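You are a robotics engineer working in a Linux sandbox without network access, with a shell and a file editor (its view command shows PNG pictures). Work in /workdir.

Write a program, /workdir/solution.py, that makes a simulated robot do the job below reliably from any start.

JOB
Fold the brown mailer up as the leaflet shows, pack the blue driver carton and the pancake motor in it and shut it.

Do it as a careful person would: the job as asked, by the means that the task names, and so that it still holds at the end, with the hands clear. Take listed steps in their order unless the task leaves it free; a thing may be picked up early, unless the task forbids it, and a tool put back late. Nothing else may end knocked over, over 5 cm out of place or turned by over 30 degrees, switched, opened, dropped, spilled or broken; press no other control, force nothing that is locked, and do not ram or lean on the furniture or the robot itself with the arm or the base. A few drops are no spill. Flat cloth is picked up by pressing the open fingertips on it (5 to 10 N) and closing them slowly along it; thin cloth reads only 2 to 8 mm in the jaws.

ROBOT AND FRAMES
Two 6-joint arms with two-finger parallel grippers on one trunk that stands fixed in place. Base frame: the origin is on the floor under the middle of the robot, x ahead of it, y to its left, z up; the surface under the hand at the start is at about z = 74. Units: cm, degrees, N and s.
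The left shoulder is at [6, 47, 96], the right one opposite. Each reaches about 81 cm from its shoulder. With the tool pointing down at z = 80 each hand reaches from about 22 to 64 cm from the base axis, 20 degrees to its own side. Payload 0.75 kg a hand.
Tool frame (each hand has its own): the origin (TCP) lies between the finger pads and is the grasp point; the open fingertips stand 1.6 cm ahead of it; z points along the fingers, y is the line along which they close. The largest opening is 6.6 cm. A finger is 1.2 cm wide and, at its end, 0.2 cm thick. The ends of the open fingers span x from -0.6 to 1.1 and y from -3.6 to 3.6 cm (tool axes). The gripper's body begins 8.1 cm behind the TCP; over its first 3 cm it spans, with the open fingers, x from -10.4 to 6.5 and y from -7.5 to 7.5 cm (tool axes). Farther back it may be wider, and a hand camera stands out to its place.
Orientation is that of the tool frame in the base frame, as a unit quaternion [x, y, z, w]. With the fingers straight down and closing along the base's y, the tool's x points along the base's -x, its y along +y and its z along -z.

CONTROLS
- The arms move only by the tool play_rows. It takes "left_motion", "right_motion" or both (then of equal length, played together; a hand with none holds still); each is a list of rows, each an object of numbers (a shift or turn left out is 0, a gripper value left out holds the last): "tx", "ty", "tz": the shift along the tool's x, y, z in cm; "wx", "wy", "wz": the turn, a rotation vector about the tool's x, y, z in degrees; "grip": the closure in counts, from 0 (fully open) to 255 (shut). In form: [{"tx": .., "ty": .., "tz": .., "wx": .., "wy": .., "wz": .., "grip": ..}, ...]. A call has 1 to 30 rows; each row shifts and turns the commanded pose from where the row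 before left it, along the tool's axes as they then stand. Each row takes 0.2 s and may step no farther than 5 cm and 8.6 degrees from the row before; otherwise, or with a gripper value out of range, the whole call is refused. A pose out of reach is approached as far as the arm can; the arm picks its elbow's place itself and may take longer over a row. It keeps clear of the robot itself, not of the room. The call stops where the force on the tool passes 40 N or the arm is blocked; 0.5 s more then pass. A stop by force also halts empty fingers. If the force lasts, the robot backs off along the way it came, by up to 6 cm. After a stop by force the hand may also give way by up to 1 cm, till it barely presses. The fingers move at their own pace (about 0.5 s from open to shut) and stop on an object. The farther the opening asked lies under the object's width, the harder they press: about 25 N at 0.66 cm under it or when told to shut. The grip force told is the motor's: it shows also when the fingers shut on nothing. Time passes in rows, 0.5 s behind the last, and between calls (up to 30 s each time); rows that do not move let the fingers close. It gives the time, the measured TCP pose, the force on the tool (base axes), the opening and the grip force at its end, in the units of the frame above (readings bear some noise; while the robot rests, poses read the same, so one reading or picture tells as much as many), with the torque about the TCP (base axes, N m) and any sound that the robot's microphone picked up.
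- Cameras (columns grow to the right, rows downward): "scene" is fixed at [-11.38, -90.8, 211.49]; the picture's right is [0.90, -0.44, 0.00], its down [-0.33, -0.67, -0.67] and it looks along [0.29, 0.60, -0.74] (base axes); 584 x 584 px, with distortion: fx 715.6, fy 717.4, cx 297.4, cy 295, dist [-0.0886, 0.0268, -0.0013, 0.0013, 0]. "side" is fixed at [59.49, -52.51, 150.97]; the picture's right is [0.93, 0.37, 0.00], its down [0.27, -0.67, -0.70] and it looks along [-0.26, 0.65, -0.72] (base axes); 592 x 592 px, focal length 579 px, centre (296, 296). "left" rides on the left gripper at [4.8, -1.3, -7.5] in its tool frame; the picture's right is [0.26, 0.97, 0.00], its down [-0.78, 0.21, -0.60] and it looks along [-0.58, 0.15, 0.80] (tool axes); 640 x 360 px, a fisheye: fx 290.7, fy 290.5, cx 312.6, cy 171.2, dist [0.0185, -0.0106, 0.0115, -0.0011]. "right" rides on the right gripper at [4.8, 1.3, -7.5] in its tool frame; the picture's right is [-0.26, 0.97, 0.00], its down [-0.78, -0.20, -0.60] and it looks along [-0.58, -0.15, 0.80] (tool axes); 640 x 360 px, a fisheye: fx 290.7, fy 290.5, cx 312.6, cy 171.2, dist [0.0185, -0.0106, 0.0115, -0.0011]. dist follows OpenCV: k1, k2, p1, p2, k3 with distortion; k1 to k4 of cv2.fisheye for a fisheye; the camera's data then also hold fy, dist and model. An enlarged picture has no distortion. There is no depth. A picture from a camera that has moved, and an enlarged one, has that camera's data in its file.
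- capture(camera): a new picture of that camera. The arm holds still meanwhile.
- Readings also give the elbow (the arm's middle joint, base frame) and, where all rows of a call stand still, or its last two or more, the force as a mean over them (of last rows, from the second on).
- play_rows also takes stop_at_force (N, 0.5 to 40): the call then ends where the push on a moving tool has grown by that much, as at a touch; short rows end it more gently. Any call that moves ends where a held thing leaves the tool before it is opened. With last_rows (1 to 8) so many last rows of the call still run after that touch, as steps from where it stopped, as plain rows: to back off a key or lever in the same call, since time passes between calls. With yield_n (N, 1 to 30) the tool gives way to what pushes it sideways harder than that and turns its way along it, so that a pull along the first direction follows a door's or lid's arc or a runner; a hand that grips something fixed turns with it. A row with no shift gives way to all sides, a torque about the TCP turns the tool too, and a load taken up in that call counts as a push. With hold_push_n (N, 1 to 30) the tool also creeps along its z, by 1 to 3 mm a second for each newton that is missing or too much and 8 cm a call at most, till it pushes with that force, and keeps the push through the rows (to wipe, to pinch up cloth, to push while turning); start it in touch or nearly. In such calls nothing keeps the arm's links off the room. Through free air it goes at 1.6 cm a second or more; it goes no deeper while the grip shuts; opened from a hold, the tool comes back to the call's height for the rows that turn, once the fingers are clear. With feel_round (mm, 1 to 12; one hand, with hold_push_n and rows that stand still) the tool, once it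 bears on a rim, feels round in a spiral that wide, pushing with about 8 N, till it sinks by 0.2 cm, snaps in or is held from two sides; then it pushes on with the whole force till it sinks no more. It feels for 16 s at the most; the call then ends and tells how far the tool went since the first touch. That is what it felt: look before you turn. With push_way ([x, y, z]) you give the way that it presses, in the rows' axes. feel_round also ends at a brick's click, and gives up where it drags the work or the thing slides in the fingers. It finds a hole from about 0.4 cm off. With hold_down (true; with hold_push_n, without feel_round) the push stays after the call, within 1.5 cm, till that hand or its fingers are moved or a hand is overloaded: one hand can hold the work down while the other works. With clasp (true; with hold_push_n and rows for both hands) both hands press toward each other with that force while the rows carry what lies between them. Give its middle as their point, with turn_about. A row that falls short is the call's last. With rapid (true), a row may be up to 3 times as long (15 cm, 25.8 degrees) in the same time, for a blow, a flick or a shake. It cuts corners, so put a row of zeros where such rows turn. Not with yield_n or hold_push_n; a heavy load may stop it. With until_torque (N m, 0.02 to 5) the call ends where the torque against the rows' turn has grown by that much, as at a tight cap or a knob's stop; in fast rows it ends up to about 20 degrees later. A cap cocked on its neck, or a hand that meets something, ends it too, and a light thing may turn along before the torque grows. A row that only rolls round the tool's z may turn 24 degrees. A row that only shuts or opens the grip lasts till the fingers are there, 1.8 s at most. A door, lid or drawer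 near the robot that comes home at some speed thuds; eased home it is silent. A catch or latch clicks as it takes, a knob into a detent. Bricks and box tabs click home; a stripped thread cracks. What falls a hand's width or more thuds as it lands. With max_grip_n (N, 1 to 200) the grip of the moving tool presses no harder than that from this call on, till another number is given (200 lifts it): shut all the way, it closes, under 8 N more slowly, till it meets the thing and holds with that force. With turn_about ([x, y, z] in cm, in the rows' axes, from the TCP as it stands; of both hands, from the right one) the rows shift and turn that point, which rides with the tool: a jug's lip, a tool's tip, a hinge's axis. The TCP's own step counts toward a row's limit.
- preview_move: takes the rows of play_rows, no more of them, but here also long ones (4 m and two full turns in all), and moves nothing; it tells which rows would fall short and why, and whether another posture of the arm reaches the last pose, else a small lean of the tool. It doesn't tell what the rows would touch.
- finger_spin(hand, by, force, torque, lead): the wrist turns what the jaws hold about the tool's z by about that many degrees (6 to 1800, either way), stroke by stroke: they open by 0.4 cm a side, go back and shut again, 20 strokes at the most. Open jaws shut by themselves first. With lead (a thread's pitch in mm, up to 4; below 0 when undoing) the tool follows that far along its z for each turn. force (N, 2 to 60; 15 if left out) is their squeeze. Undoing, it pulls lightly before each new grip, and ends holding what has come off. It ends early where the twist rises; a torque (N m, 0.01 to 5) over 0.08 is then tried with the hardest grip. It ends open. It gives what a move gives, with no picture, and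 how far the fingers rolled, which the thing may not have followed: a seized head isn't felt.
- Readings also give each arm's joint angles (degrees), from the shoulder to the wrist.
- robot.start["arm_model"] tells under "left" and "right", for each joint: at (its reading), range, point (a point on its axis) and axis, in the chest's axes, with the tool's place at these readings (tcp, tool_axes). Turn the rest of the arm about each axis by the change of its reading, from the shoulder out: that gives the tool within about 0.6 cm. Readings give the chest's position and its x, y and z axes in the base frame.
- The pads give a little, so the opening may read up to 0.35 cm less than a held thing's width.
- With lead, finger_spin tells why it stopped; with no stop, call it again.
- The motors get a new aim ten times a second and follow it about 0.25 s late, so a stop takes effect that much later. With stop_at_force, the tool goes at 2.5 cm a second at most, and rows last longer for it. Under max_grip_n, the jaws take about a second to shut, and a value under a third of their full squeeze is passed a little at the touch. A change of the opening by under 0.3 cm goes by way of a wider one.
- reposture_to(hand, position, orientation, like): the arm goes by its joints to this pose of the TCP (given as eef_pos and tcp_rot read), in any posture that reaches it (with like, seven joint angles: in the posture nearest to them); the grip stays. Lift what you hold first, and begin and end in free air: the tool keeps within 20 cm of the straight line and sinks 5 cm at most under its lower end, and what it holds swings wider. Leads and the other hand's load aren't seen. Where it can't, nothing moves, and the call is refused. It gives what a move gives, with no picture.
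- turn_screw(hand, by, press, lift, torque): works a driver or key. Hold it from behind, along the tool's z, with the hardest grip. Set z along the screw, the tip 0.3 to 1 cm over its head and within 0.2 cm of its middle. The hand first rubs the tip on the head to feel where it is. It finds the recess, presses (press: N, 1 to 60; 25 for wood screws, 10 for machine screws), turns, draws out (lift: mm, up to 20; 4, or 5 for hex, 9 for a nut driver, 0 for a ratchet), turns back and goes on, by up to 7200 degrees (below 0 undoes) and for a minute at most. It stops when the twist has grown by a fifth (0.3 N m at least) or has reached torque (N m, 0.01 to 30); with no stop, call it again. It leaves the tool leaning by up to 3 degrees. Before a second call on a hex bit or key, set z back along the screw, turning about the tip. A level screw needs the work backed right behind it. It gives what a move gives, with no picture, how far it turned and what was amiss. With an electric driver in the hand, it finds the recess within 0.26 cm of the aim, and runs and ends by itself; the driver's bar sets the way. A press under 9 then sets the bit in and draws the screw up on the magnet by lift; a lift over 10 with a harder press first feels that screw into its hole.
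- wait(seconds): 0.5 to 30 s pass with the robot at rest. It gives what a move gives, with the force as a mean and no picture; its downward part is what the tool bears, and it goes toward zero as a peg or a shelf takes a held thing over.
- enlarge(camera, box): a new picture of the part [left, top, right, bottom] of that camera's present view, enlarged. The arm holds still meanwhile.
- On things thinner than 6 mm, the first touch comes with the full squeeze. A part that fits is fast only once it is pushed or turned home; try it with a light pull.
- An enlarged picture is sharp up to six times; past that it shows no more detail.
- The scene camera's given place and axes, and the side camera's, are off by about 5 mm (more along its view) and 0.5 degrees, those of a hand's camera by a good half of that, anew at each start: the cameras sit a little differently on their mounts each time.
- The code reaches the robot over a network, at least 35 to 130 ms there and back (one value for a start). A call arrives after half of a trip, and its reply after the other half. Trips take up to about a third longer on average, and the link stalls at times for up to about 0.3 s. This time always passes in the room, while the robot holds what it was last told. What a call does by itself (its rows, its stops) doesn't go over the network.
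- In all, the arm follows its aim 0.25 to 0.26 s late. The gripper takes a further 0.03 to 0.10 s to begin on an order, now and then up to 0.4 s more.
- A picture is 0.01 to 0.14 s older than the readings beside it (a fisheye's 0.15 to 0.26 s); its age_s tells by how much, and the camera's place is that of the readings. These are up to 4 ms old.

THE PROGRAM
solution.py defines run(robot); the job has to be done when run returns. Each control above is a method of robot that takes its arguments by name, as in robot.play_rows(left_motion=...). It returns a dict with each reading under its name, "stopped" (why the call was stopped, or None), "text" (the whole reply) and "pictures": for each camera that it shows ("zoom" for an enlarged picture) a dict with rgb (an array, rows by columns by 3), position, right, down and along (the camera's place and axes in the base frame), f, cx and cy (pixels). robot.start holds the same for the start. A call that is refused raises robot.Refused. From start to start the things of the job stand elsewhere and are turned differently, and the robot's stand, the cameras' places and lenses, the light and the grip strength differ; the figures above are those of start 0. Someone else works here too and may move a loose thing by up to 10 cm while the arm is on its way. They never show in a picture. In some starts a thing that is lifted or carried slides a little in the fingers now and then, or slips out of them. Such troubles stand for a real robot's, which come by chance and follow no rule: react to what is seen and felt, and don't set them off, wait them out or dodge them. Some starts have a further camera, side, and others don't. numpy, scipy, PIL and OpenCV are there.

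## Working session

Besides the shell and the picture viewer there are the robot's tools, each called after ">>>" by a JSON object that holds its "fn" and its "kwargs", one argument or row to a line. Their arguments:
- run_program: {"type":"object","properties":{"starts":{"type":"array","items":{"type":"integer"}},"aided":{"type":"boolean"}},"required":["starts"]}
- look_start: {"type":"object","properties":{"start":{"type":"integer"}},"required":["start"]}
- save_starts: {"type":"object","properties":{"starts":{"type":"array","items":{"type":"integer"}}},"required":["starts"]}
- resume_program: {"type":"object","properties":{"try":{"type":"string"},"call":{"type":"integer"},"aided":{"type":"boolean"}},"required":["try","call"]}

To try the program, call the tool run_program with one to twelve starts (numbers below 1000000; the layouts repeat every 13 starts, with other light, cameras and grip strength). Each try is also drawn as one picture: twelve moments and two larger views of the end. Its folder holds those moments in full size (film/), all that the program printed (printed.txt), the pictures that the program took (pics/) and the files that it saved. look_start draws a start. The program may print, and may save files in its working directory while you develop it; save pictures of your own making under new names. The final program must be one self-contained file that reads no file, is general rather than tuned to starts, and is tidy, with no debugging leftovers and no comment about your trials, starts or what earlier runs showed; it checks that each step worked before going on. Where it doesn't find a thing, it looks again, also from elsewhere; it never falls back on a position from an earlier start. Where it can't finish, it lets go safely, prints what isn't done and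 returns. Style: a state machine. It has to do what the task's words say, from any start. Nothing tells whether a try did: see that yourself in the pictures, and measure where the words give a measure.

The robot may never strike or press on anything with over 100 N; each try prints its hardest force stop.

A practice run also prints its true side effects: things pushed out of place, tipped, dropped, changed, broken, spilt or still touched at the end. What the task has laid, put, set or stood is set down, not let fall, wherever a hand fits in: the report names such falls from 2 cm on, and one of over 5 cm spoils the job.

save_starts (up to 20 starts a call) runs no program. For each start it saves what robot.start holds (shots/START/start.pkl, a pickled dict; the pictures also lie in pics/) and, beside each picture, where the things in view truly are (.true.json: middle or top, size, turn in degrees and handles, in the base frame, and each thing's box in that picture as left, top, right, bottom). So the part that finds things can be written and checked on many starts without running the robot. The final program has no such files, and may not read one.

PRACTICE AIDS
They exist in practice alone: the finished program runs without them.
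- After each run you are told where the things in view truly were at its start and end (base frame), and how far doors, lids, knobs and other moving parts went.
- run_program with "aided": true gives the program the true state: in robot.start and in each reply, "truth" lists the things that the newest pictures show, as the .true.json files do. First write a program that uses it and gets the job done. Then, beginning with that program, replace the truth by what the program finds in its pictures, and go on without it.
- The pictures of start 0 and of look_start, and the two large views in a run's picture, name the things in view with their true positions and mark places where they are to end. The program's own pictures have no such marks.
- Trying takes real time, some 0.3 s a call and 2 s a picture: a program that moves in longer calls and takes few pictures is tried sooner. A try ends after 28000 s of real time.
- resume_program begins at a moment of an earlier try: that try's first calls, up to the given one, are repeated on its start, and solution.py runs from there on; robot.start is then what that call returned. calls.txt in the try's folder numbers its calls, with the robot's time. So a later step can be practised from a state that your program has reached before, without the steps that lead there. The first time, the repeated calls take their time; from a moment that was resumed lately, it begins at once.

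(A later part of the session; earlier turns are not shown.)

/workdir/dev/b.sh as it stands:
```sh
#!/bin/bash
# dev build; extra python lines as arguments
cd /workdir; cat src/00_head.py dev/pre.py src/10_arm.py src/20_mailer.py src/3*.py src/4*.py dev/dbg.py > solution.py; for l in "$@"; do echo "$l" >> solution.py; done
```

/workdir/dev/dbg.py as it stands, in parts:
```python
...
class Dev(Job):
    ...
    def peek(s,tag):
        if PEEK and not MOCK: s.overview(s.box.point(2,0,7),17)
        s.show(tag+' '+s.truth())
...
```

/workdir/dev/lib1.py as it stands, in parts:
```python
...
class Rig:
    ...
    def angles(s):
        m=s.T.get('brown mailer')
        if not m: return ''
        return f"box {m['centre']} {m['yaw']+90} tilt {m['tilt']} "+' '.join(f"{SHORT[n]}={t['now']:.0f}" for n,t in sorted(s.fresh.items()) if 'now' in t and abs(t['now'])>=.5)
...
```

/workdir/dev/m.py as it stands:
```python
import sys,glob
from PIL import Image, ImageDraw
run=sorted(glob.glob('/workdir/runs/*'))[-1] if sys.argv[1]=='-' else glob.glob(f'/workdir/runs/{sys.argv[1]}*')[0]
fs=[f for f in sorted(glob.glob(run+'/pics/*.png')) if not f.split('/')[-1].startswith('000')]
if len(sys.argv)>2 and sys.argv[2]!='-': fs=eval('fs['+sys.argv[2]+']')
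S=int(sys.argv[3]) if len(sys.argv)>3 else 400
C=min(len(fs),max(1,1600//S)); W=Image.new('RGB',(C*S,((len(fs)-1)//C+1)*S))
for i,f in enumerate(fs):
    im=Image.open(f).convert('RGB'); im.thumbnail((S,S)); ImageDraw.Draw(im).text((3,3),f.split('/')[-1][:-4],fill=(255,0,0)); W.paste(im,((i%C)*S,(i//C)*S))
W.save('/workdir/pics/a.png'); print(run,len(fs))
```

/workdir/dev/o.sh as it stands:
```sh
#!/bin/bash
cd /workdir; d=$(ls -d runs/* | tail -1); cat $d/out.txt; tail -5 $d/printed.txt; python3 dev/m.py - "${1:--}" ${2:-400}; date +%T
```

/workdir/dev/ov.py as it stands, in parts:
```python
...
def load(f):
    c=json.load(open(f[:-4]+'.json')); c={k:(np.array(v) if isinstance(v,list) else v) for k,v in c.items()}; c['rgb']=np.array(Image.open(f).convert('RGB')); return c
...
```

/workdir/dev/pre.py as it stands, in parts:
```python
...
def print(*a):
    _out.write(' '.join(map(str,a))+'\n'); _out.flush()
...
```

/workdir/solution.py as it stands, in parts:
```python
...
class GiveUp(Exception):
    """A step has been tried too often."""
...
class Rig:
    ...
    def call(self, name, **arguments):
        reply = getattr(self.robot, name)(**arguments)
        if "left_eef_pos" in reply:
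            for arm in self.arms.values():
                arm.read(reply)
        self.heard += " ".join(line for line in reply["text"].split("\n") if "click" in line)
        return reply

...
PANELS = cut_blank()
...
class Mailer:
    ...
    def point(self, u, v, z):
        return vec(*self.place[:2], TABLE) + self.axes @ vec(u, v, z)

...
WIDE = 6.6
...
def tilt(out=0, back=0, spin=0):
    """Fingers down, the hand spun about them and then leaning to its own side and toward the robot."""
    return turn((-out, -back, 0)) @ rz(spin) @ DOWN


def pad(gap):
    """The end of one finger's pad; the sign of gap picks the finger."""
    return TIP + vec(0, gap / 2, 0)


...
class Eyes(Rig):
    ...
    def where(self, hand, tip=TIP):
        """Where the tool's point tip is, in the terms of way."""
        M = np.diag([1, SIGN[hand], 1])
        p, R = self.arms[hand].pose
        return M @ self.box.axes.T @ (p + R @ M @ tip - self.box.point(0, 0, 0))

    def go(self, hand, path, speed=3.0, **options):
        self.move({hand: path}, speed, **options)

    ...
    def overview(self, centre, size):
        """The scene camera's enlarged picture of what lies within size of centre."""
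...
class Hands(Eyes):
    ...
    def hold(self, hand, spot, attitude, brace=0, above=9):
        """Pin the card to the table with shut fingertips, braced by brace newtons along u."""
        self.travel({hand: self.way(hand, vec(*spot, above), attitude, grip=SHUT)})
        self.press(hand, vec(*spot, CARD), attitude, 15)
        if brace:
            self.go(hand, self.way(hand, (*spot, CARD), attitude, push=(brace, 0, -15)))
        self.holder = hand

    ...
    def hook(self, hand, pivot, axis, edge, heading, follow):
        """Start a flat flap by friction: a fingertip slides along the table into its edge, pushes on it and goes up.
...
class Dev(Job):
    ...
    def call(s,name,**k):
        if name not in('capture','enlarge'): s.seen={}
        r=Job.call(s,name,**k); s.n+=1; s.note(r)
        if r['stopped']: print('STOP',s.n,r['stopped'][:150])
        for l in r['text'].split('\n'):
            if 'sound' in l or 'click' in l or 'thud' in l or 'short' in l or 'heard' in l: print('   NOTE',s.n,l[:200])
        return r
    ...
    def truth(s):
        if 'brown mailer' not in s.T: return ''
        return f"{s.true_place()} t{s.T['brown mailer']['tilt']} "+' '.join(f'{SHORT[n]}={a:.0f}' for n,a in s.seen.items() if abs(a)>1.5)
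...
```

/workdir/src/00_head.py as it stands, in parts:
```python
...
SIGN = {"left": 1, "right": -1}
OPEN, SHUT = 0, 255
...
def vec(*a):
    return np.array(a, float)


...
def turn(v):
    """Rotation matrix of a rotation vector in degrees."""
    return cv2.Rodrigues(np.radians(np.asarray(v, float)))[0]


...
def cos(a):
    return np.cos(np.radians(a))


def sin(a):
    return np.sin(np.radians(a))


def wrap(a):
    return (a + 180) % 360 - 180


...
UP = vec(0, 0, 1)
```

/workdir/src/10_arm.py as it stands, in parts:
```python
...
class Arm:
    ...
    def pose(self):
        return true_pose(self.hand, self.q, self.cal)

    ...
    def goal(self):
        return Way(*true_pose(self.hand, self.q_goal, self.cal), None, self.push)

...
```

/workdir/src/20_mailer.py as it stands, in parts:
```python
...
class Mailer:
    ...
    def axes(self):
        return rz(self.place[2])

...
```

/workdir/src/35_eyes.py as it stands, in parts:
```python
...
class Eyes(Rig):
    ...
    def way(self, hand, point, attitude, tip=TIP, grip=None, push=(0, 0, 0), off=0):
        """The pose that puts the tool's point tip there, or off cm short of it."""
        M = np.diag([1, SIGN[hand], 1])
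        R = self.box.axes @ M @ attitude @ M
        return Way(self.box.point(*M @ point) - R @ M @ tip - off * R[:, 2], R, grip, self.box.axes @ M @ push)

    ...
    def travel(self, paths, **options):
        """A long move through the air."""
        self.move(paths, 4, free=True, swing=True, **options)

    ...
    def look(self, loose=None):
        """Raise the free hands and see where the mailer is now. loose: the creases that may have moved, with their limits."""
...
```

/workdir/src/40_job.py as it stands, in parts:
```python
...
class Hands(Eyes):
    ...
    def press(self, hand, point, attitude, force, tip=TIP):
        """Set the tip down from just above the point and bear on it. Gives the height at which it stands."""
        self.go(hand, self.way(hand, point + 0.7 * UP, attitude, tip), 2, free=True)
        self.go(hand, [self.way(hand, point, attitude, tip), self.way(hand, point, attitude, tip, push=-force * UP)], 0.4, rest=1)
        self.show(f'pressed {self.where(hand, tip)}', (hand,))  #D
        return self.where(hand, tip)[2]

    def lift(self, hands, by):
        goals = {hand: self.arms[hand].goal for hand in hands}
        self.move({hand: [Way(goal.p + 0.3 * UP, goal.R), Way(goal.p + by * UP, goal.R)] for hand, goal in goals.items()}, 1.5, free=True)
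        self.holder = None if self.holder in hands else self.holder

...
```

```bash
cd /workdir && python3 - <<'E'
import pickle
for r in ('0','4','7','8'):
    import glob
    for f in sorted(glob.glob(f'runs/088_start{r}/look*.pkl'))[2:]:
        d=pickle.load(open(f,'rb')); print(r,f[-6:-4],{k:v for k,v in d['true'][1].items() if k in('back','lid','tuck','left wing')},end=' | ')
    print()
    print([(p['n'],p['state']) for p in pickle.load(open(f'runs/088_start{r}/points.pkl','rb'))][:12])
E
```

```text
0 03 {'back': 0.7} | 0 04 {'back': 0.8} | 0 05 {'back': 0.7} | 0 06 {'back': 0.7} | 0 07 {'back': 0.8} | 0 08 {'back': 0.8} | 0 09 {'back': 0.8} | 
[(0, 'calibrate'), (26, 'clear_table'), (36, 'clear_table'), (47, 'clear_table'), (52, 'place_blank'), (63, 'place_blank'), (63, 'front_wall'), (79, 'front_wall'), (95, 'front_wall'), (111, 'front_wall'), (127, 'front_wall'), (143, 'front_wall')]
4 03 {'back': -0.0} | 4 04 {'back': -0.0} | 4 05 {'left wing': 1.2} | 4 06 {'left wing': 1.3} | 4 07 {'left wing': 1.3} | 4 08 {'left wing': 1.3} | 4 09 {'left wing': 1.3} | 4 10 {'left wing': 1.3} | 
[(0, 'calibrate'), (26, 'clear_table'), (36, 'clear_table'), (42, 'place_blank'), (53, 'place_blank'), (63, 'place_blank'), (63, 'front_wall'), (79, 'front_wall'), (95, 'front_wall'), (111, 'front_wall'), (127, 'front_wall'), (143, 'front_wall')]
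7 03 {'left wing': 0.4} | 7 04 {'left wing': 1.4} | 7 05 {'left wing': 1.4} | 7 06 {'left wing': 1.4} | 7 07 {'left wing': 1.4} | 7 08 {'left wing': 1.4} | 7 09 {'left wing': 1.4} | 
[(0, 'calibrate'), (26, 'clear_table'), (36, 'clear_table'), (44, 'place_blank'), (54, 'place_blank'), (54, 'front_wall'), (70, 'front_wall'), (86, 'front_wall'), (102, 'front_wall'), (118, 'front_wall'), (134, 'front_wall'), (150, 'front_wall')]
8 03 {'back': -0.0} | 8 04 {'back': 0.0} | 8 05 {'back': -0.0} | 8 06 {'back': 0.6} | 8 07 {'back': 0.9} | 8 08 {'back': 0.7} | 8 09 {'back': 0.8} | 8 10 {'back': 0.6} | 8 11 {'back': 0.2} | 8 12 {'back': 0.7} | 
[(0, 'calibrate'), (26, 'clear_table'), (36, 'clear_table'), (44, 'place_blank'), (54, 'place_blank'), (64, 'place_blank'), (74, 'place_blank'), (84, 'place_blank'), (84, 'front_wall'), (100, 'front_wall'), (116, 'front_wall'), (132, 'front_wall')]
```

```bash
cd /workdir && cat > dev/res.py <<'E'
import sys,pickle,glob
run=glob.glob(f'/workdir/runs/{sys.argv[1]}*')[0]; P=pickle.load(open(run+'/points.pkl','rb'))
if len(sys.argv)<3: print([(p['n'],p['state']) for p in P]); sys.exit()
p=[p for p in P if p['n']==int(sys.argv[2])][-1]
import numpy as np
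print('RESUME='+repr(p).replace('np.float64','float'))
E
cat > dev/x1.py <<'E'
def xp(s):
    s.hold("right", (0, -0.5), tilt(25, 14), brace=3)
    def pic(tag):
        s.call('enlarge',camera='left',box=[380,110,520,250]); s.overview(s.box.point(17,8,3),10); s.show(f'{tag} {s.where("left",pad(WIDE)-(0.5,0,0))} '+s.truth(),('left',))
    show=s.show
    raised = s.hook("left", (5.9, 0), PANELS["back"].axis, (22.65, 9.9), 19.5, 42)
    s.call('capture',camera='left'); pic('started')
    for a in (9,12,16,22,30):
        s.go('left',raised(a),0.3); pic(a)
    raise GiveUp('x')
Dev.front_wall=xp
E
dev/b.sh "$(python3 dev/res.py 088_start8 84)" "$(cat dev/x1.py)"; tail -c 700 solution.py | head -5
```

```text
-0.971106752645556]]], 'q_goal': [46.74313890370658, 19.949321938373345, 76.72457391753174, 3.3390046285619235, 71.4306735183606, -68.70827337878461], 'push': [0.0, 0.0, 0.0]}}}
def xp(s):
    s.hold("right", (0, -0.5), tilt(25, 14), brace=3)
    def pic(tag):
        s.call('enlarge',camera='left',box=[380,110,520,250]); s.overview(s.box.point(17,8,3),10); s.show(f'{tag} {s.where("left",pad(WIDE)-(0.5,0,0))} '+s.truth(),('left',))
```

>>> {"fn": "resume_program", "kwargs": {
  "try": "088_start8",
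  "call": 84,
  "aided": true
}}

```text
start 8: the program ran to its end; ended at 180 s after 32 calls; force stops 0; side effects: spares box is still touched; picture: runs/089_start8/film.png
truly, at the start (base frame, cm): brown mailer middle [36.7, 10.2, 74.1], turned -70.0 degrees; blue driver carton middle [34.6, 44.5, 74.9], turned 2.0 degrees; brown mailer inside top [37.1, 10.4, 74.3], turned -70.0 degrees; pancake motor middle [28.2, -18.1, 74.9], turned -72.0 degrees; brown mailer right front ear middle [32.5, -4.2, 74.1], turned to -0.0 degrees (shut 90.0, open 0.0); brown mailer right outer wall middle [41.2, -2.0, 74.1], turned to 0.0 degrees (shut 90.0, open 0.0); brown mailer right wall top middle [42.4, -5.2, 74.2], turned to -0.0 degrees (shut 90.0, open 0.0); brown mailer right inner wall middle [43.6, -8.4, 74.2], turned to 0.0 degrees (shut 90.0, open 0.0); brown mailer front wall middle [28.2, 7.1, 74.1], turned to 0.0 degrees (shut 90.0, open 0.0); brown mailer left lid wing middle [49.8, 26.8, 74.2], turned to 0.0 degrees (shut 90.0, open 0.0); brown mailer right back ear middle [49.3, 2.0, 74.2], turned to 0.0 degrees (shut 90.0, open 0.0); brown mailer left back ear middle [40.9, 24.7, 74.1], turned to 0.0 degrees (shut 90.0, open 0.0); brown mailer back wall middle [45.2, 13.4, 74.1], turned to -0.0 degrees (shut 90.0, open 0.0); brown mailer left inner wall middle [29.8, 28.9, 74.1], turned to 0.0 degrees (shut 90.0, open 0.0); brown mailer left wall top middle [31.0, 25.7, 74.1], turned to -0.0 degrees (shut 90.0, open 0.0); brown mailer left outer wall middle [32.2, 22.4, 74.1], turned to -0.0 degrees (shut 90.0, open 0.0)
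truly, at the end (base frame, cm): brown mailer middle [35.2, 8.3, 74.1], turned -66.0 degrees; blue driver carton middle [34.6, 44.5, 74.9], turned 2.0 degrees; brown mailer inside top [35.5, 8.4, 74.3], turned -66.0 degrees; pancake motor middle [46.1, -34.5, 74.9], turned -72.0 degrees; brown mailer front wall middle [26.9, 4.7, 74.2], turned to 0.1 degrees (shut 90.0, open 0.0); brown mailer back wall middle [43.5, 11.9, 74.2], turned to 0.8 degrees (shut 90.0, open 0.0); brown mailer left lid wing middle [47.2, 25.6, 74.2], turned to 0.0 degrees (shut 90.0, open 0.0); brown mailer left back ear middle [38.5, 23.0, 74.2], turned to 0.0 degrees (shut 90.0, open 0.0); brown mailer lid middle [51.6, 15.5, 74.2], turned to -1.2 degrees (shut 90.0, open 0.0); brown mailer right outer wall middle [40.4, -3.6, 74.2], turned to 0.1 degrees (shut 90.0, open 0.0); brown mailer left outer wall middle [29.9, 20.2, 74.2], turned to 0.0 degrees (shut 90.0, open 0.0); brown mailer right front ear middle [31.9, -6.4, 74.2], turned to 0.0 degrees (shut 90.0, open 0.0); brown mailer right back ear middle [48.2, 0.8, 74.2], turned to 0.0 degrees (shut 90.0, open 0.0); brown mailer left front ear middle [22.1, 15.8, 74.2], turned to 0.0 degrees (shut 90.0, open 0.0); brown mailer tuck flap middle [59.4, 18.9, 74.2], turned to 0.4 degrees (shut 90.0, open 0.0); brown mailer right wall top middle [41.8, -6.8, 74.2], turned to -0.1 degrees (shut 90.0, open 0.0)
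truly, parts that move: brown mailer right front ear turns from 90 (shut) to 0 (open) degrees: -0 at the start, -0 to -0 on the way, 0 at the end; brown mailer right outer wall turns from 90 (shut) to 0 (open) degrees: 0 at the start, 0 to 0.1 on the way, 0.1 at the end; brown mailer right wall top turns from 90 (shut) to 0 (open) degrees: -0 at the start, -0.2 to -0 on the way, -0.1 at the end; brown mailer right inner wall turns from 90 (shut) to 0 (open) degrees: 0 at the start, 0 to 0.2 on the way, 0.1 at the end; brown mailer front wall turns from 90 (shut) to 0 (open) degrees: 0 at the start, 0 to 0.1 on the way, 0.1 at the end; brown mailer left lid wing turns from 90 (shut) to 0 (open) degrees: 0 at the start, 0 to 6.4 on the way, 0 at the end; brown mailer right back ear turns from 90 (shut) to 0 (open) degrees: 0 at the start, 0 to 0 on the way, 0 at the end; brown mailer left back ear turns from 90 (shut) to 0 (open) degrees: 0 at the start, 0 to 0 on the way, 0 at the end
```

```bash
cd /workdir && dev/o.sh 4: 400 | cut -c1-220
```

```text
[5 148s 10r] LOOK1 [35.26  8.41 24.26] d[-0.36 -0.09  0.84] err[-0.02 -0.08 -0.54] fit 606/688/9 F=0 B=0
[8 158s] pressed [ 0.13 -0.76  0.55] | r e=[-0.    0.28  0.25] F=[-3 -5 22]
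[12 165s] pressed [23.3  10.39 -0.05] | l e=[-0.16  0.16 -0.05] F=[-11   5   8]
[13 169s] at edge [23.01 10.12  0.16] | l e=[0.22 0.37 0.22] F=[18  1 -5]
[14 172s] started [22.89 10.13  2.07] | l e=[0.23 0.37 0.16] F=[16  1 -4]
[17 172s] started [22.89 10.13  2.07] [35.37  8.69 24.8 ] t0 lid=4 B=4 | l e=[0.23 0.37 0.16] F=[16  1 -4]
[20 173s] 9 [22.78 10.14  2.66] [35.37  8.69 24.8 ] t0 Lw=2 lid=5 B=6 | l e=[0.21 0.37 0.13] F=[16  2 -3]
[23 174s] 12 [22.62 10.14  3.58] [35.37  8.69 24.8 ] t0 Lw=3 lid=7 B=7 | l e=[0.21 0.35 0.17] F=[16  2 -4]
[26 176s] 16 [22.31 10.14  4.78] [35.37  8.69 24.8 ] t0 Lw=4 lid=10 B=10 | l e=[0.16 0.36 0.25] F=[14  1 -4]
[29 178s] 22 [21.69 10.12  6.37] [35.37  8.69 24.8 ] t0 Lw=6 lid=13 B=13 | l e=[0.13 0.31 0.17] F=[14  1 -2]
[32 180s] 30 [18.33  8.69  7.97] [35.37  8.69 24.8 ] t0  | l e=[-1.51 -1.88 -0.27] F=[ 8 -7 -4]
GAVE UP x 180.0 84
/workdir/runs/089_start8 14
02:46:28
```

View /workdir/pics/a.png

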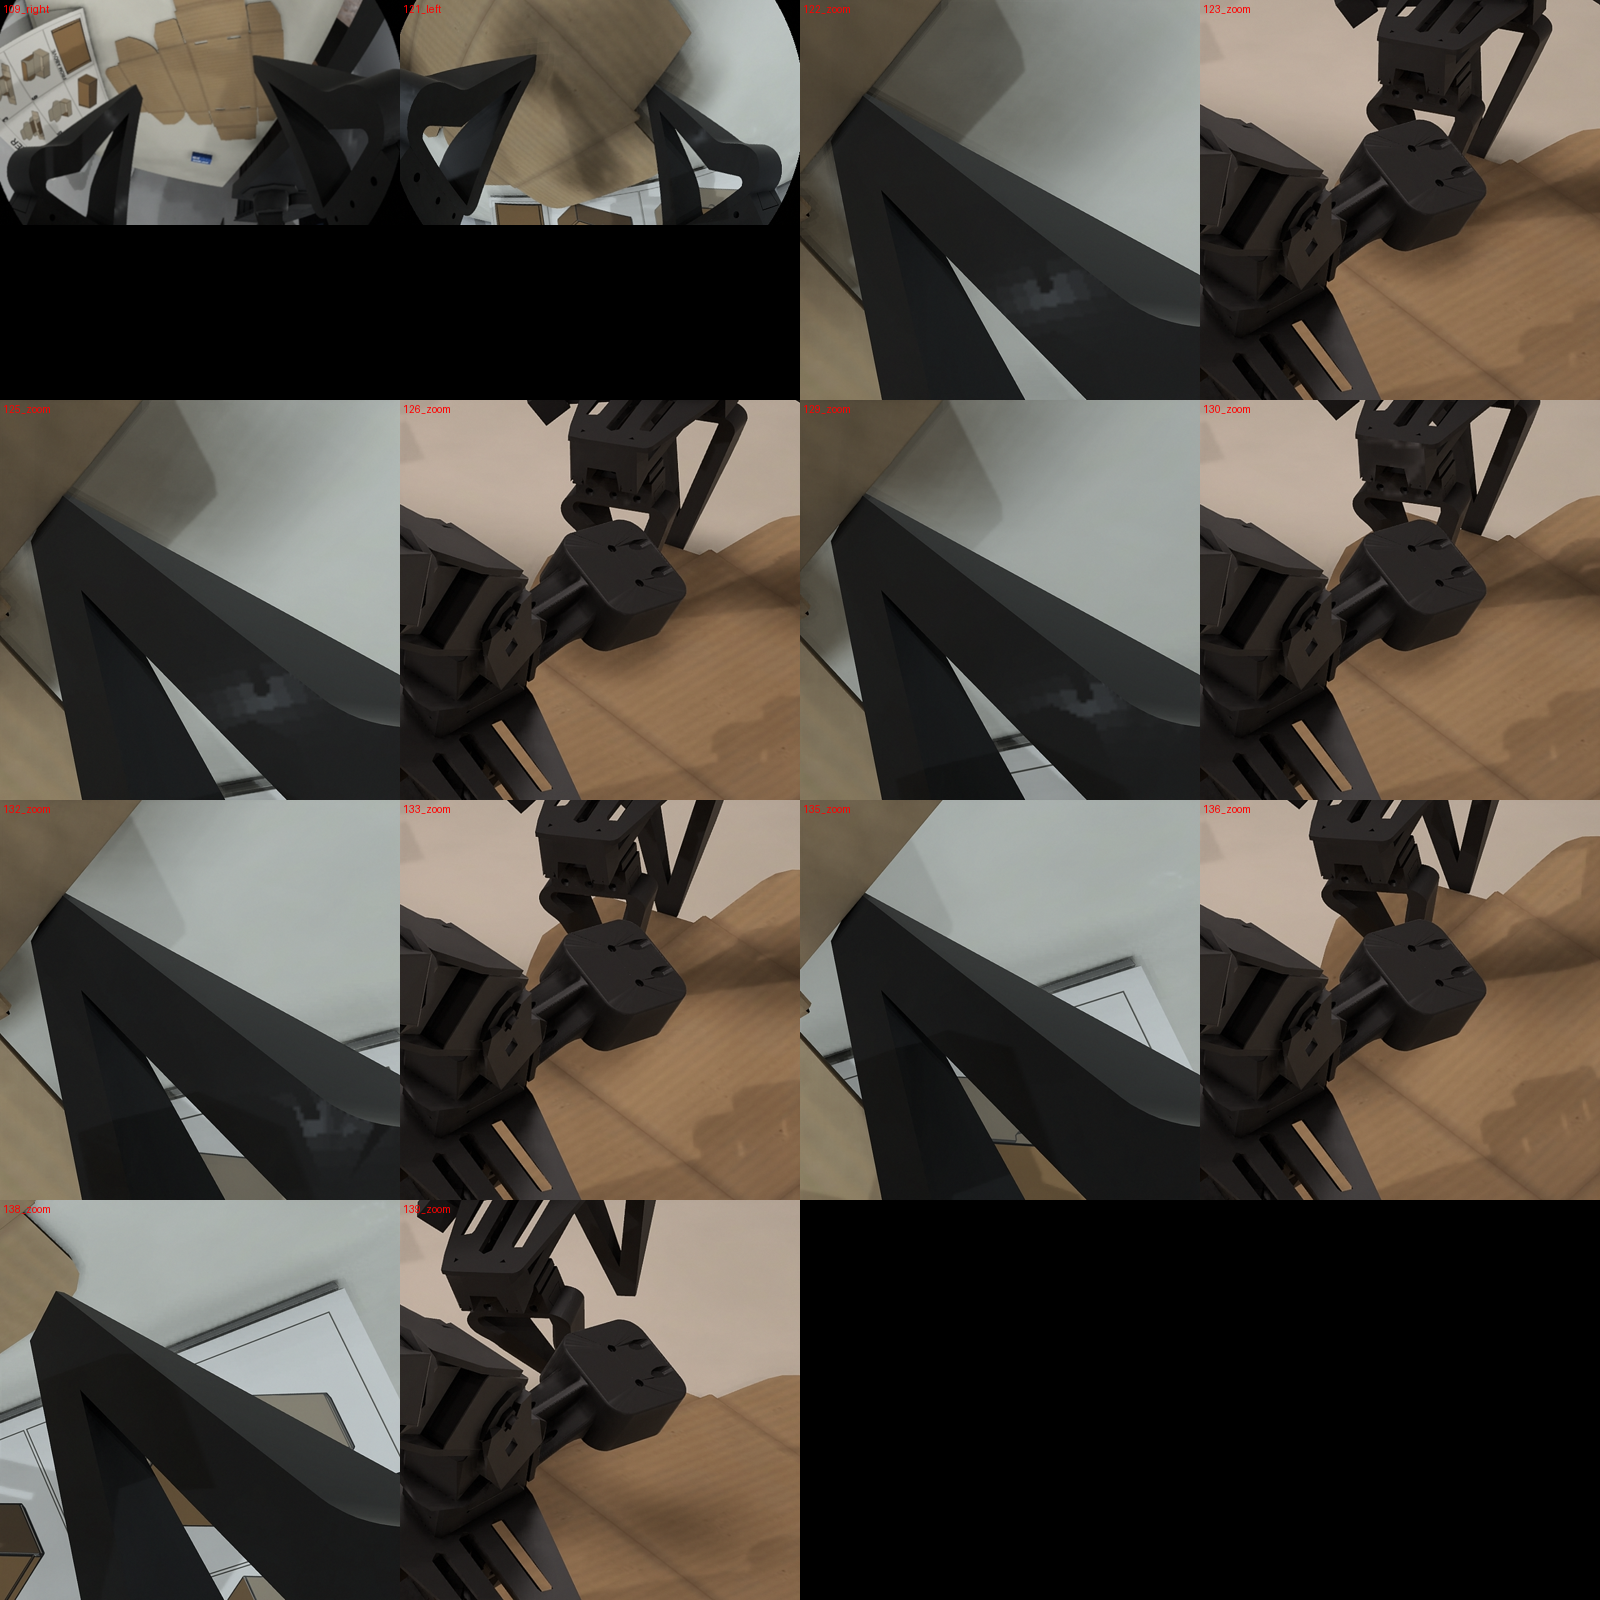

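```bash
cd /workdir && cat > dev/x1.py <<'E'
def trial(s,lean,n,spin=78,side=0,lift=0.2,sink=3,top=27):
    hand='left'; pivot,heading,axis=vec(5.9,0,0),19.5,PANELS['back'].axis
    outward,edge=vec(cos(heading),sin(heading),0),vec(22.65,9.9,0)
    attitude,finger=turn(lean*np.cross(UP,outward))@turn(side*outward)@tilt(spin=heading-spin),pad(WIDE)-(0.5,0,0)
    start=edge+0.9*outward
    def raised(angle,out=0,push=n):
        Q=turn(axis*angle)
        return s.way(hand,pivot+Q@(edge+out*outward-pivot),Q@attitude,finger,push=Q@(min(1,angle/15)*UP*lift-outward)*push)
    s.travel({hand:s.way(hand,start+3*UP,attitude,finger,OPEN)})
    show=s.show; s.show=lambda *a:0; edge[2]=s.press(hand,start,attitude,2,finger); s.show=show
    s.go(hand,[s.way(hand,edge,attitude,finger,push=-down*UP-inward*outward) for down,inward in((1,2),(sink,n))],0.12,rest=1)
    w=s.where(hand,finger); line=f'lean {lean} n {n} spin {spin} side {side} sink {sink} z0 {edge[2]:.2f} at {w} :'
    for a in (1,6,10,14,17,20,22,24,27,30,34,38,42):
        if a>top: break
        s.go(hand,raised(a),0.4); e=s.arms[hand].pose[0]-s.arms[hand].goal.p; d=-e@(s.box.axes@turn(axis*a)@outward); line+=f' {a}:{d:.1f}'
        if d>n/8: break
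    else: s.go(hand,[raised(a*.6,0,n/2),raised(a*.3,1,0)],1)
    print(line); s.go(hand,raised(20,2,0),free=True)
def xp(s):
    s.hold("right", (0, -0.5), tilt(25, 14), brace=3)
    for a in ((8,5),(-6,5),(20,5),(35,5),(2,5,90),(8,5,90),(8,5,60),(8,5,78,0,0.2,8),(8,5,100),(8,5,78,15),(8,5,78,-15),(8,8,78,0,.2,8),(8,14)): trial(s,*a)
    s.look({'back':(0,40),'lid':(0,40)})
    raise GiveUp('x')
Dev.front_wall=xp
E
dev/b.sh "$(python3 dev/res.py 088_start8 84)" "$(cat dev/x1.py)"
```

```text
(no output)
```

>>> {"fn": "resume_program", "kwargs": {
  "try": "088_start8",
  "call": 84,
  "aided": true
}}

```text
start 8: the program ran to its end; ended at 377 s after 159 calls; force stops 0; side effects: spares box is still touched; picture: runs/090_start8/film.png
truly, at the start (base frame, cm): brown mailer middle [36.7, 10.2, 74.1], turned -70.0 degrees; blue driver carton middle [34.6, 44.5, 74.9], turned 2.0 degrees; brown mailer inside top [37.1, 10.4, 74.3], turned -70.0 degrees; pancake motor middle [28.2, -18.1, 74.9], turned -72.0 degrees; brown mailer right front ear middle [32.5, -4.2, 74.1], turned to -0.0 degrees (shut 90.0, open 0.0); brown mailer right outer wall middle [41.2, -2.0, 74.1], turned to 0.0 degrees (shut 90.0, open 0.0); brown mailer right wall top middle [42.4, -5.2, 74.2], turned to -0.0 degrees (shut 90.0, open 0.0); brown mailer right inner wall middle [43.6, -8.4, 74.2], turned to 0.0 degrees (shut 90.0, open 0.0); brown mailer front wall middle [28.2, 7.1, 74.1], turned to 0.0 degrees (shut 90.0, open 0.0); brown mailer left lid wing middle [49.8, 26.8, 74.2], turned to 0.0 degrees (shut 90.0, open 0.0); brown mailer right back ear middle [49.3, 2.0, 74.2], turned to 0.0 degrees (shut 90.0, open 0.0); brown mailer left back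 ear middle [40.9, 24.7, 74.1], turned to 0.0 degrees (shut 90.0, open 0.0); brown mailer back wall middle [45.2, 13.4, 74.1], turned to -0.0 degrees (shut 90.0, open 0.0); brown mailer left inner wall middle [29.8, 28.9, 74.1], turned to 0.0 degrees (shut 90.0, open 0.0); brown mailer left wall top middle [31.0, 25.7, 74.1], turned to -0.0 degrees (shut 90.0, open 0.0); brown mailer left outer wall middle [32.2, 22.4, 74.1], turned to -0.0 degrees (shut 90.0, open 0.0)
truly, at the end (base frame, cm): brown mailer middle [35.1, 8.3, 74.1], turned -66.0 degrees; blue driver carton middle [34.6, 44.5, 74.9], turned 2.0 degrees; brown mailer inside top [35.5, 8.4, 74.3], turned -66.0 degrees; pancake motor middle [46.1, -34.5, 74.9], turned -72.0 degrees; brown mailer front wall middle [26.9, 4.6, 74.2], turned to 0.0 degrees (shut 90.0, open 0.0); brown mailer back wall middle [43.4, 12.0, 74.4], turned to 4.4 degrees (shut 90.0, open 0.0); brown mailer right outer wall middle [40.5, -3.6, 74.2], turned to 0.0 degrees (shut 90.0, open 0.0); brown mailer left outer wall middle [29.8, 20.1, 74.2], turned to 0.0 degrees (shut 90.0, open 0.0); brown mailer right back ear middle [48.2, 0.9, 74.4], turned to 0.0 degrees (shut 90.0, open 0.0); brown mailer right front ear middle [32.0, -6.4, 74.2], turned to 0.0 degrees (shut 90.0, open 0.0); brown mailer left back ear middle [38.3, 23.0, 74.4], turned to 0.0 degrees (shut 90.0, open 0.0); brown mailer left front ear middle [22.0, 15.7, 74.2], turned to 0.0 degrees (shut 90.0, open 0.0); brown mailer right wall top middle [41.9, -6.7, 74.2], turned to -0.1 degrees (shut 90.0, open 0.0); brown mailer left wall top middle [28.4, 23.3, 74.2], turned to -0.1 degrees (shut 90.0, open 0.0); brown mailer lid middle [51.5, 15.6, 75.0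], turned to -0.5 degrees (shut 90.0, open 0.0); brown mailer right inner wall middle [43.3, -9.9, 74.2], turned to 0.0 degrees (shut 90.0, open 0.0)
truly, parts that move: brown mailer right front ear turns from 90 (shut) to 0 (open) degrees: -0 at the start, -0 to -0 on the way, 0 at the end; brown mailer right outer wall turns from 90 (shut) to 0 (open) degrees: 0 at the start, 0 to 0 on the way, 0 at the end; brown mailer right wall top turns from 90 (shut) to 0 (open) degrees: -0 at the start, -0.1 to -0 on the way, -0.1 at the end; brown mailer right inner wall turns from 90 (shut) to 0 (open) degrees: 0 at the start, 0 to 0.1 on the way, 0 at the end; brown mailer front wall turns from 90 (shut) to 0 (open) degrees: 0 at the start, 0 to 0 on the way, 0 at the end; brown mailer left lid wing turns from 90 (shut) to 0 (open) degrees: 0 at the start, -0.2 to 5.3 on the way, 1 at the end; brown mailer right back ear turns from 90 (shut) to 0 (open) degrees: 0 at the start, 0 to 0 on the way, 0 at the end; brown mailer left back ear turns from 90 (shut) to 0 (open) degrees: 0 at the start, 0 to 0.1 on the way, 0 at the end
```

```bash
cd /workdir && dev/o.sh 4: 400 | cut -c1-220
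```

```text
[5 148s 9r] LOOK1 [35.25  8.41 24.26] d[-0.37 -0.09  0.84] err[-0.03 -0.08 -0.54] fit 604/688/9 F=-0 B=-0
[8 158s] pressed [ 0.09 -0.76  0.55] | r e=[-0.04  0.27  0.25] F=[-2 -4 21]
lean 8 n 5 spin 78 side 0 sink 3 z0 -0.04 at [23.01 10.11  0.13] : 1:-0.5 6:-0.4 10:-0.4 14:-0.4 17:-0.4 20:1.9
lean -6 n 5 spin 78 side 0 sink 3 z0 0.89 at [21.63  9.36  0.91] : 1:1.8
lean 20 n 5 spin 78 side 0 sink 3 z0 0.01 at [23.03 10.2   0.07] : 1:1.5
lean 35 n 5 spin 78 side 0 sink 3 z0 0.06 at [22.78  9.95  0.29] : 1:1.8
lean 2 n 5 spin 90 side 0 sink 3 z0 0.01 at [22.91 10.04  0.05] : 1:-0.3 6:-0.3 10:-0.3 14:-0.3 17:-0.3 20:1.5
lean 8 n 5 spin 90 side 0 sink 3 z0 -0.05 at [22.87 10.12  0.03] : 1:-0.3 6:-0.3 10:-0.3 14:-0.3 17:-0.3 20:-0.3 22:-0.2 24:-0.2 27:-0.2
lean 8 n 5 spin 60 side 0 sink 3 z0 -0.02 at [23.29 10.37  0.08] : 1:-0.8 6:-0.8 10:1.8
lean 8 n 5 spin 78 side 0 sink 8 z0 -0.02 at [23.02 10.19 -0.01] : 1:-0.5 6:-0.5 10:-0.5 14:-0.4 17:-0.5 20:-0.4 22:-0.4 24:-0.4 27:-0.4
lean 8 n 5 spin 100 side 0 sink 3 z0 0.00 at [22.89  9.99  0.13] : 1:-0.2 6:-0.3 10:-0.3 14:-0.3 17:-0.3 20:-0.2 22:-0.2 24:-0.2 27:-0.2
lean 8 n 5 spin 78 side 15 sink 3 z0 -0.00 at [23.03 10.12  0.15] : 1:-0.5 6:-0.5 10:-0.5 14:-0.5 17:-0.5 20:-0.4 22:-0.4 24:-0.5 27:-0.4
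lean 8 n 5 spin 78 side -15 sink 3 z0 0.20 at [23.02 10.06  0.29] : 1:-0.4 6:-0.4 10:-0.4 14:-0.4 17:-0.4 20:-0.4 22:-0.4 24:-0.4 27:-0.4
lean 8 n 8 spin 78 side 0 sink 8 z0 -0.04 at [22.89 10.14  0.15] : 1:-0.3 6:-0.4 10:-0.3 14:-0.3 17:-0.3 20:-0.3 22:-0.3 24:-0.3 27:-0.3
lean 8 n 14 spin 78 side 0 sink 3 z0 -0.02 at [22.8  10.19  0.13] : 1:-0.3 6:-0.3 10:-0.3 14:-0.3 17:-0.3 20:-0.2 22:-0.2 24:-0.2 27:-0.2
[159 377s 444r] LOOK2 [35.33  8.63 24.78] d[0.08 0.21 0.52] err[ 0.06 -0.06 -0.01] fit 357/415/10 B=4 lid=1
GAVE UP x 376.6 444
/workdir/runs/090_start8 4
02:56:55
```

```bash
cd /workdir && cat > dev/x1.py <<'E'
def trial(s,hand,pivot,axis,edge,heading,follow,n,lift,angles,lean=8,spin=90,sg=1,rest=10):
    pivot,outward,edge=vec(*pivot,0),vec(cos(heading),sin(heading),0),vec(*edge,0)
    attitude,finger=turn(lean*np.cross(UP,outward))@tilt(spin=wrap(heading-sg*spin)),pad(sg*WIDE)
    start=edge+0.8*outward
    def raised(angle,out=0,push=n):
        Q=turn(axis*angle)
        return s.way(hand,pivot+Q@(edge+out*outward-pivot),turn(axis*min(angle,follow))@attitude,finger,push=Q@(min(1,angle/15)*UP*lift-outward)*push)
    s.travel({hand:s.way(hand,start+5*UP,attitude,finger,OPEN)})
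    show=s.show; s.show=lambda *a:0; edge[2]=s.press(hand,start,attitude,3,finger); s.show=show
    line=f'{hand} {heading} n {n} z0 {edge[2]:.2f} at'
    for down,inward in((4,5),(4,9),(13,4),(8,n),(0,n)):
        s.go(hand,s.way(hand,edge,attitude,finger,push=-down*UP-inward*outward),0.2); w=s.where(hand,finger)-edge; line+=f' ({w@outward:.2f} {w[2]:.2f})'
    M=np.diag([1,SIGN[hand],1])
    for a in angles:
        s.go(hand,raised(a),0.4,rest=rest*(a==angles[-1])); e=M@s.box.axes.T@(s.arms[hand].pose[0]-s.arms[hand].goal.p); Q=turn(axis*a); d=-e@(Q@outward); line+=f' {a}:{d:.1f}/{e@Q@UP:.1f}'
        if d>1: break
    else:
        s.peek('top'); s.go(hand,[raised(a*.7,0,n/2),raised(a*.5,0,2),raised(a*.45,1,0)],1)
    print(line); s.go(hand,[raised(a*.6,2,0)],free=True); s.lift([hand],6)
def xp(s):
    s.hold("left", (0, 0), tilt(35, -10), brace=-3)
    trial(s,'right',(-5.9,0),PANELS['front'].axis,(-12.19,3),180,0,18,.3,(2,8,15,22,30,38,46,54),sg=-1,rest=10)
    trial(s,'right',(0,16.48),vec(1,0,0),(0.4,23),90,0,12,.25,(2,8,15,22,30,38,46,54))
    s.lift(['left'],8)
    s.hold("right", (0, -0.5), tilt(25, 14), brace=3)
    trial(s,'left',(0,16.48),vec(1,0,0),(0.4,23),90,0,12,.25,(2,8,15,22,30,38,46,54))
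    trial(s,'left',(5.9,0),PANELS['back'].axis,(22.65,9.9),19.5,42,7,.3,(1,6,12,18,24,30,34))
    s.lift(['right'],8)
    s.look({'back':(0,40),'lid':(0,40),'front':(0,60),'left inner':(0,60),'right inner':(0,60)})
    print(s.truth())
    raise GiveUp('x')
Dev.front_wall=xp
E
dev/b.sh "$(python3 dev/res.py 088_start8 84)" "$(cat dev/x1.py)"
```

```text
(no output)
```

>>> {"fn": "resume_program", "kwargs": {
  "try": "088_start8",
  "call": 84,
  "aided": true
}}

```text
start 8: the program ran to its end; ended at 741 s after 295 calls; force stops 8, the hardest at 40 N; side effects: none; picture: runs/091_start8/film.png
truly, at the start (base frame, cm): brown mailer middle [36.7, 10.2, 74.1], turned -70.0 degrees; blue driver carton middle [34.6, 44.5, 74.9], turned 2.0 degrees; brown mailer inside top [37.1, 10.4, 74.3], turned -70.0 degrees; pancake motor middle [28.2, -18.1, 74.9], turned -72.0 degrees; brown mailer right front ear middle [32.5, -4.2, 74.1], turned to -0.0 degrees (shut 90.0, open 0.0); brown mailer right outer wall middle [41.2, -2.0, 74.1], turned to 0.0 degrees (shut 90.0, open 0.0); brown mailer right wall top middle [42.4, -5.2, 74.2], turned to -0.0 degrees (shut 90.0, open 0.0); brown mailer right inner wall middle [43.6, -8.4, 74.2], turned to 0.0 degrees (shut 90.0, open 0.0); brown mailer front wall middle [28.2, 7.1, 74.1], turned to 0.0 degrees (shut 90.0, open 0.0); brown mailer left lid wing middle [49.8, 26.8, 74.2], turned to 0.0 degrees (shut 90.0, open 0.0); brown mailer right back ear middle [49.3, 2.0, 74.2], turned to 0.0 degrees (shut 90.0, open 0.0); brown mailer left back ear middle [40.9, 24.7, 74.1], turned to 0.0 degrees (shut 90.0, open 0.0); brown mailer back wall middle [45.2, 13.4, 74.1], turned to -0.0 degrees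 (shut 90.0, open 0.0); brown mailer left inner wall middle [29.8, 28.9, 74.1], turned to 0.0 degrees (shut 90.0, open 0.0); brown mailer left wall top middle [31.0, 25.7, 74.1], turned to -0.0 degrees (shut 90.0, open 0.0); brown mailer left outer wall middle [32.2, 22.4, 74.1], turned to -0.0 degrees (shut 90.0, open 0.0)
truly, at the end (base frame, cm): brown mailer middle [40.3, 7.5, 74.2], turned -42.0 degrees; blue driver carton middle [34.6, 44.5, 74.9], turned 2.0 degrees; brown mailer inside top [40.6, 7.8, 74.3], turned -42.0 degrees; pancake motor middle [46.1, -34.5, 74.9], turned -72.0 degrees; brown mailer right inner wall middle [54.5, -5.1, 76.4], turned to 45.2 degrees (shut 90.0, open 0.0); brown mailer left inner wall middle [25.5, 20.7, 74.2], turned to -0.1 degrees (shut 90.0, open 0.0); brown mailer right wall top middle [52.7, -3.5, 74.2], turned to 1.1 degrees (shut 90.0, open 0.0); brown mailer right outer wall middle [50.1, -1.1, 74.2], turned to 0.0 degrees (shut 90.0, open 0.0); brown mailer left wall top middle [28.0, 18.4, 74.2], turned to -0.1 degrees (shut 90.0, open 0.0); brown mailer right front ear middle [43.5, -7.2, 74.8], turned to 0.4 degrees (shut 90.0, open 0.0); brown mailer left outer wall middle [30.6, 16.1, 74.2], turned to 0.1 degrees (shut 90.0, open 0.0); brown mailer left front ear middle [25.4, 8.9, 74.8], turned to 0.5 degrees (shut 90.0, open 0.0); brown mailer right back ear middle [55.3, 6.1, 74.2], turned to 0.3 degrees (shut 90.0, open 0.0); brown mailer left back ear middle [37.2, 22.2, 74.2], turned to 0.4 degrees (shut 90.0, open 0.0); brown mailer front wall middle [34.4, 0.8, 74.8], turned to 12.6 degrees (shut 90.0, open 0.0); brown mailer back wall middle [46.4, 14.3, 74.2], turned to -0.0 degrees (shut 90.0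, open 0.0)
truly, parts that move: brown mailer right front ear turns from 90 (shut) to 0 (open) degrees: -0 at the start, -0 to 0.5 on the way, 0.4 at the end; brown mailer right outer wall turns from 90 (shut) to 0 (open) degrees: 0 at the start, -0.1 to 9.7 on the way, 0 at the end; brown mailer right wall top turns from 90 (shut) to 0 (open) degrees: -0 at the start, -1.6 to 13.8 on the way, 1.1 at the end; brown mailer right inner wall turns from 90 (shut) to 0 (open) degrees: 0 at the start, 0 to 86.6 on the way, 45.2 at the end; brown mailer front wall turns from 90 (shut) to 0 (open) degrees: 0 at the start, 0 to 24.4 on the way, 12.6 at the end; brown mailer left lid wing turns from 90 (shut) to 0 (open) degrees: 0 at the start, 0 to 0.3 on the way, 0 at the end; brown mailer right back ear turns from 90 (shut) to 0 (open) degrees: 0 at the start, 0 to 0.4 on the way, 0.3 at the end; brown mailer left back ear turns from 90 (shut) to 0 (open) degrees: 0 at the start, 0 to 0.4 on the way, 0.4 at the end
```

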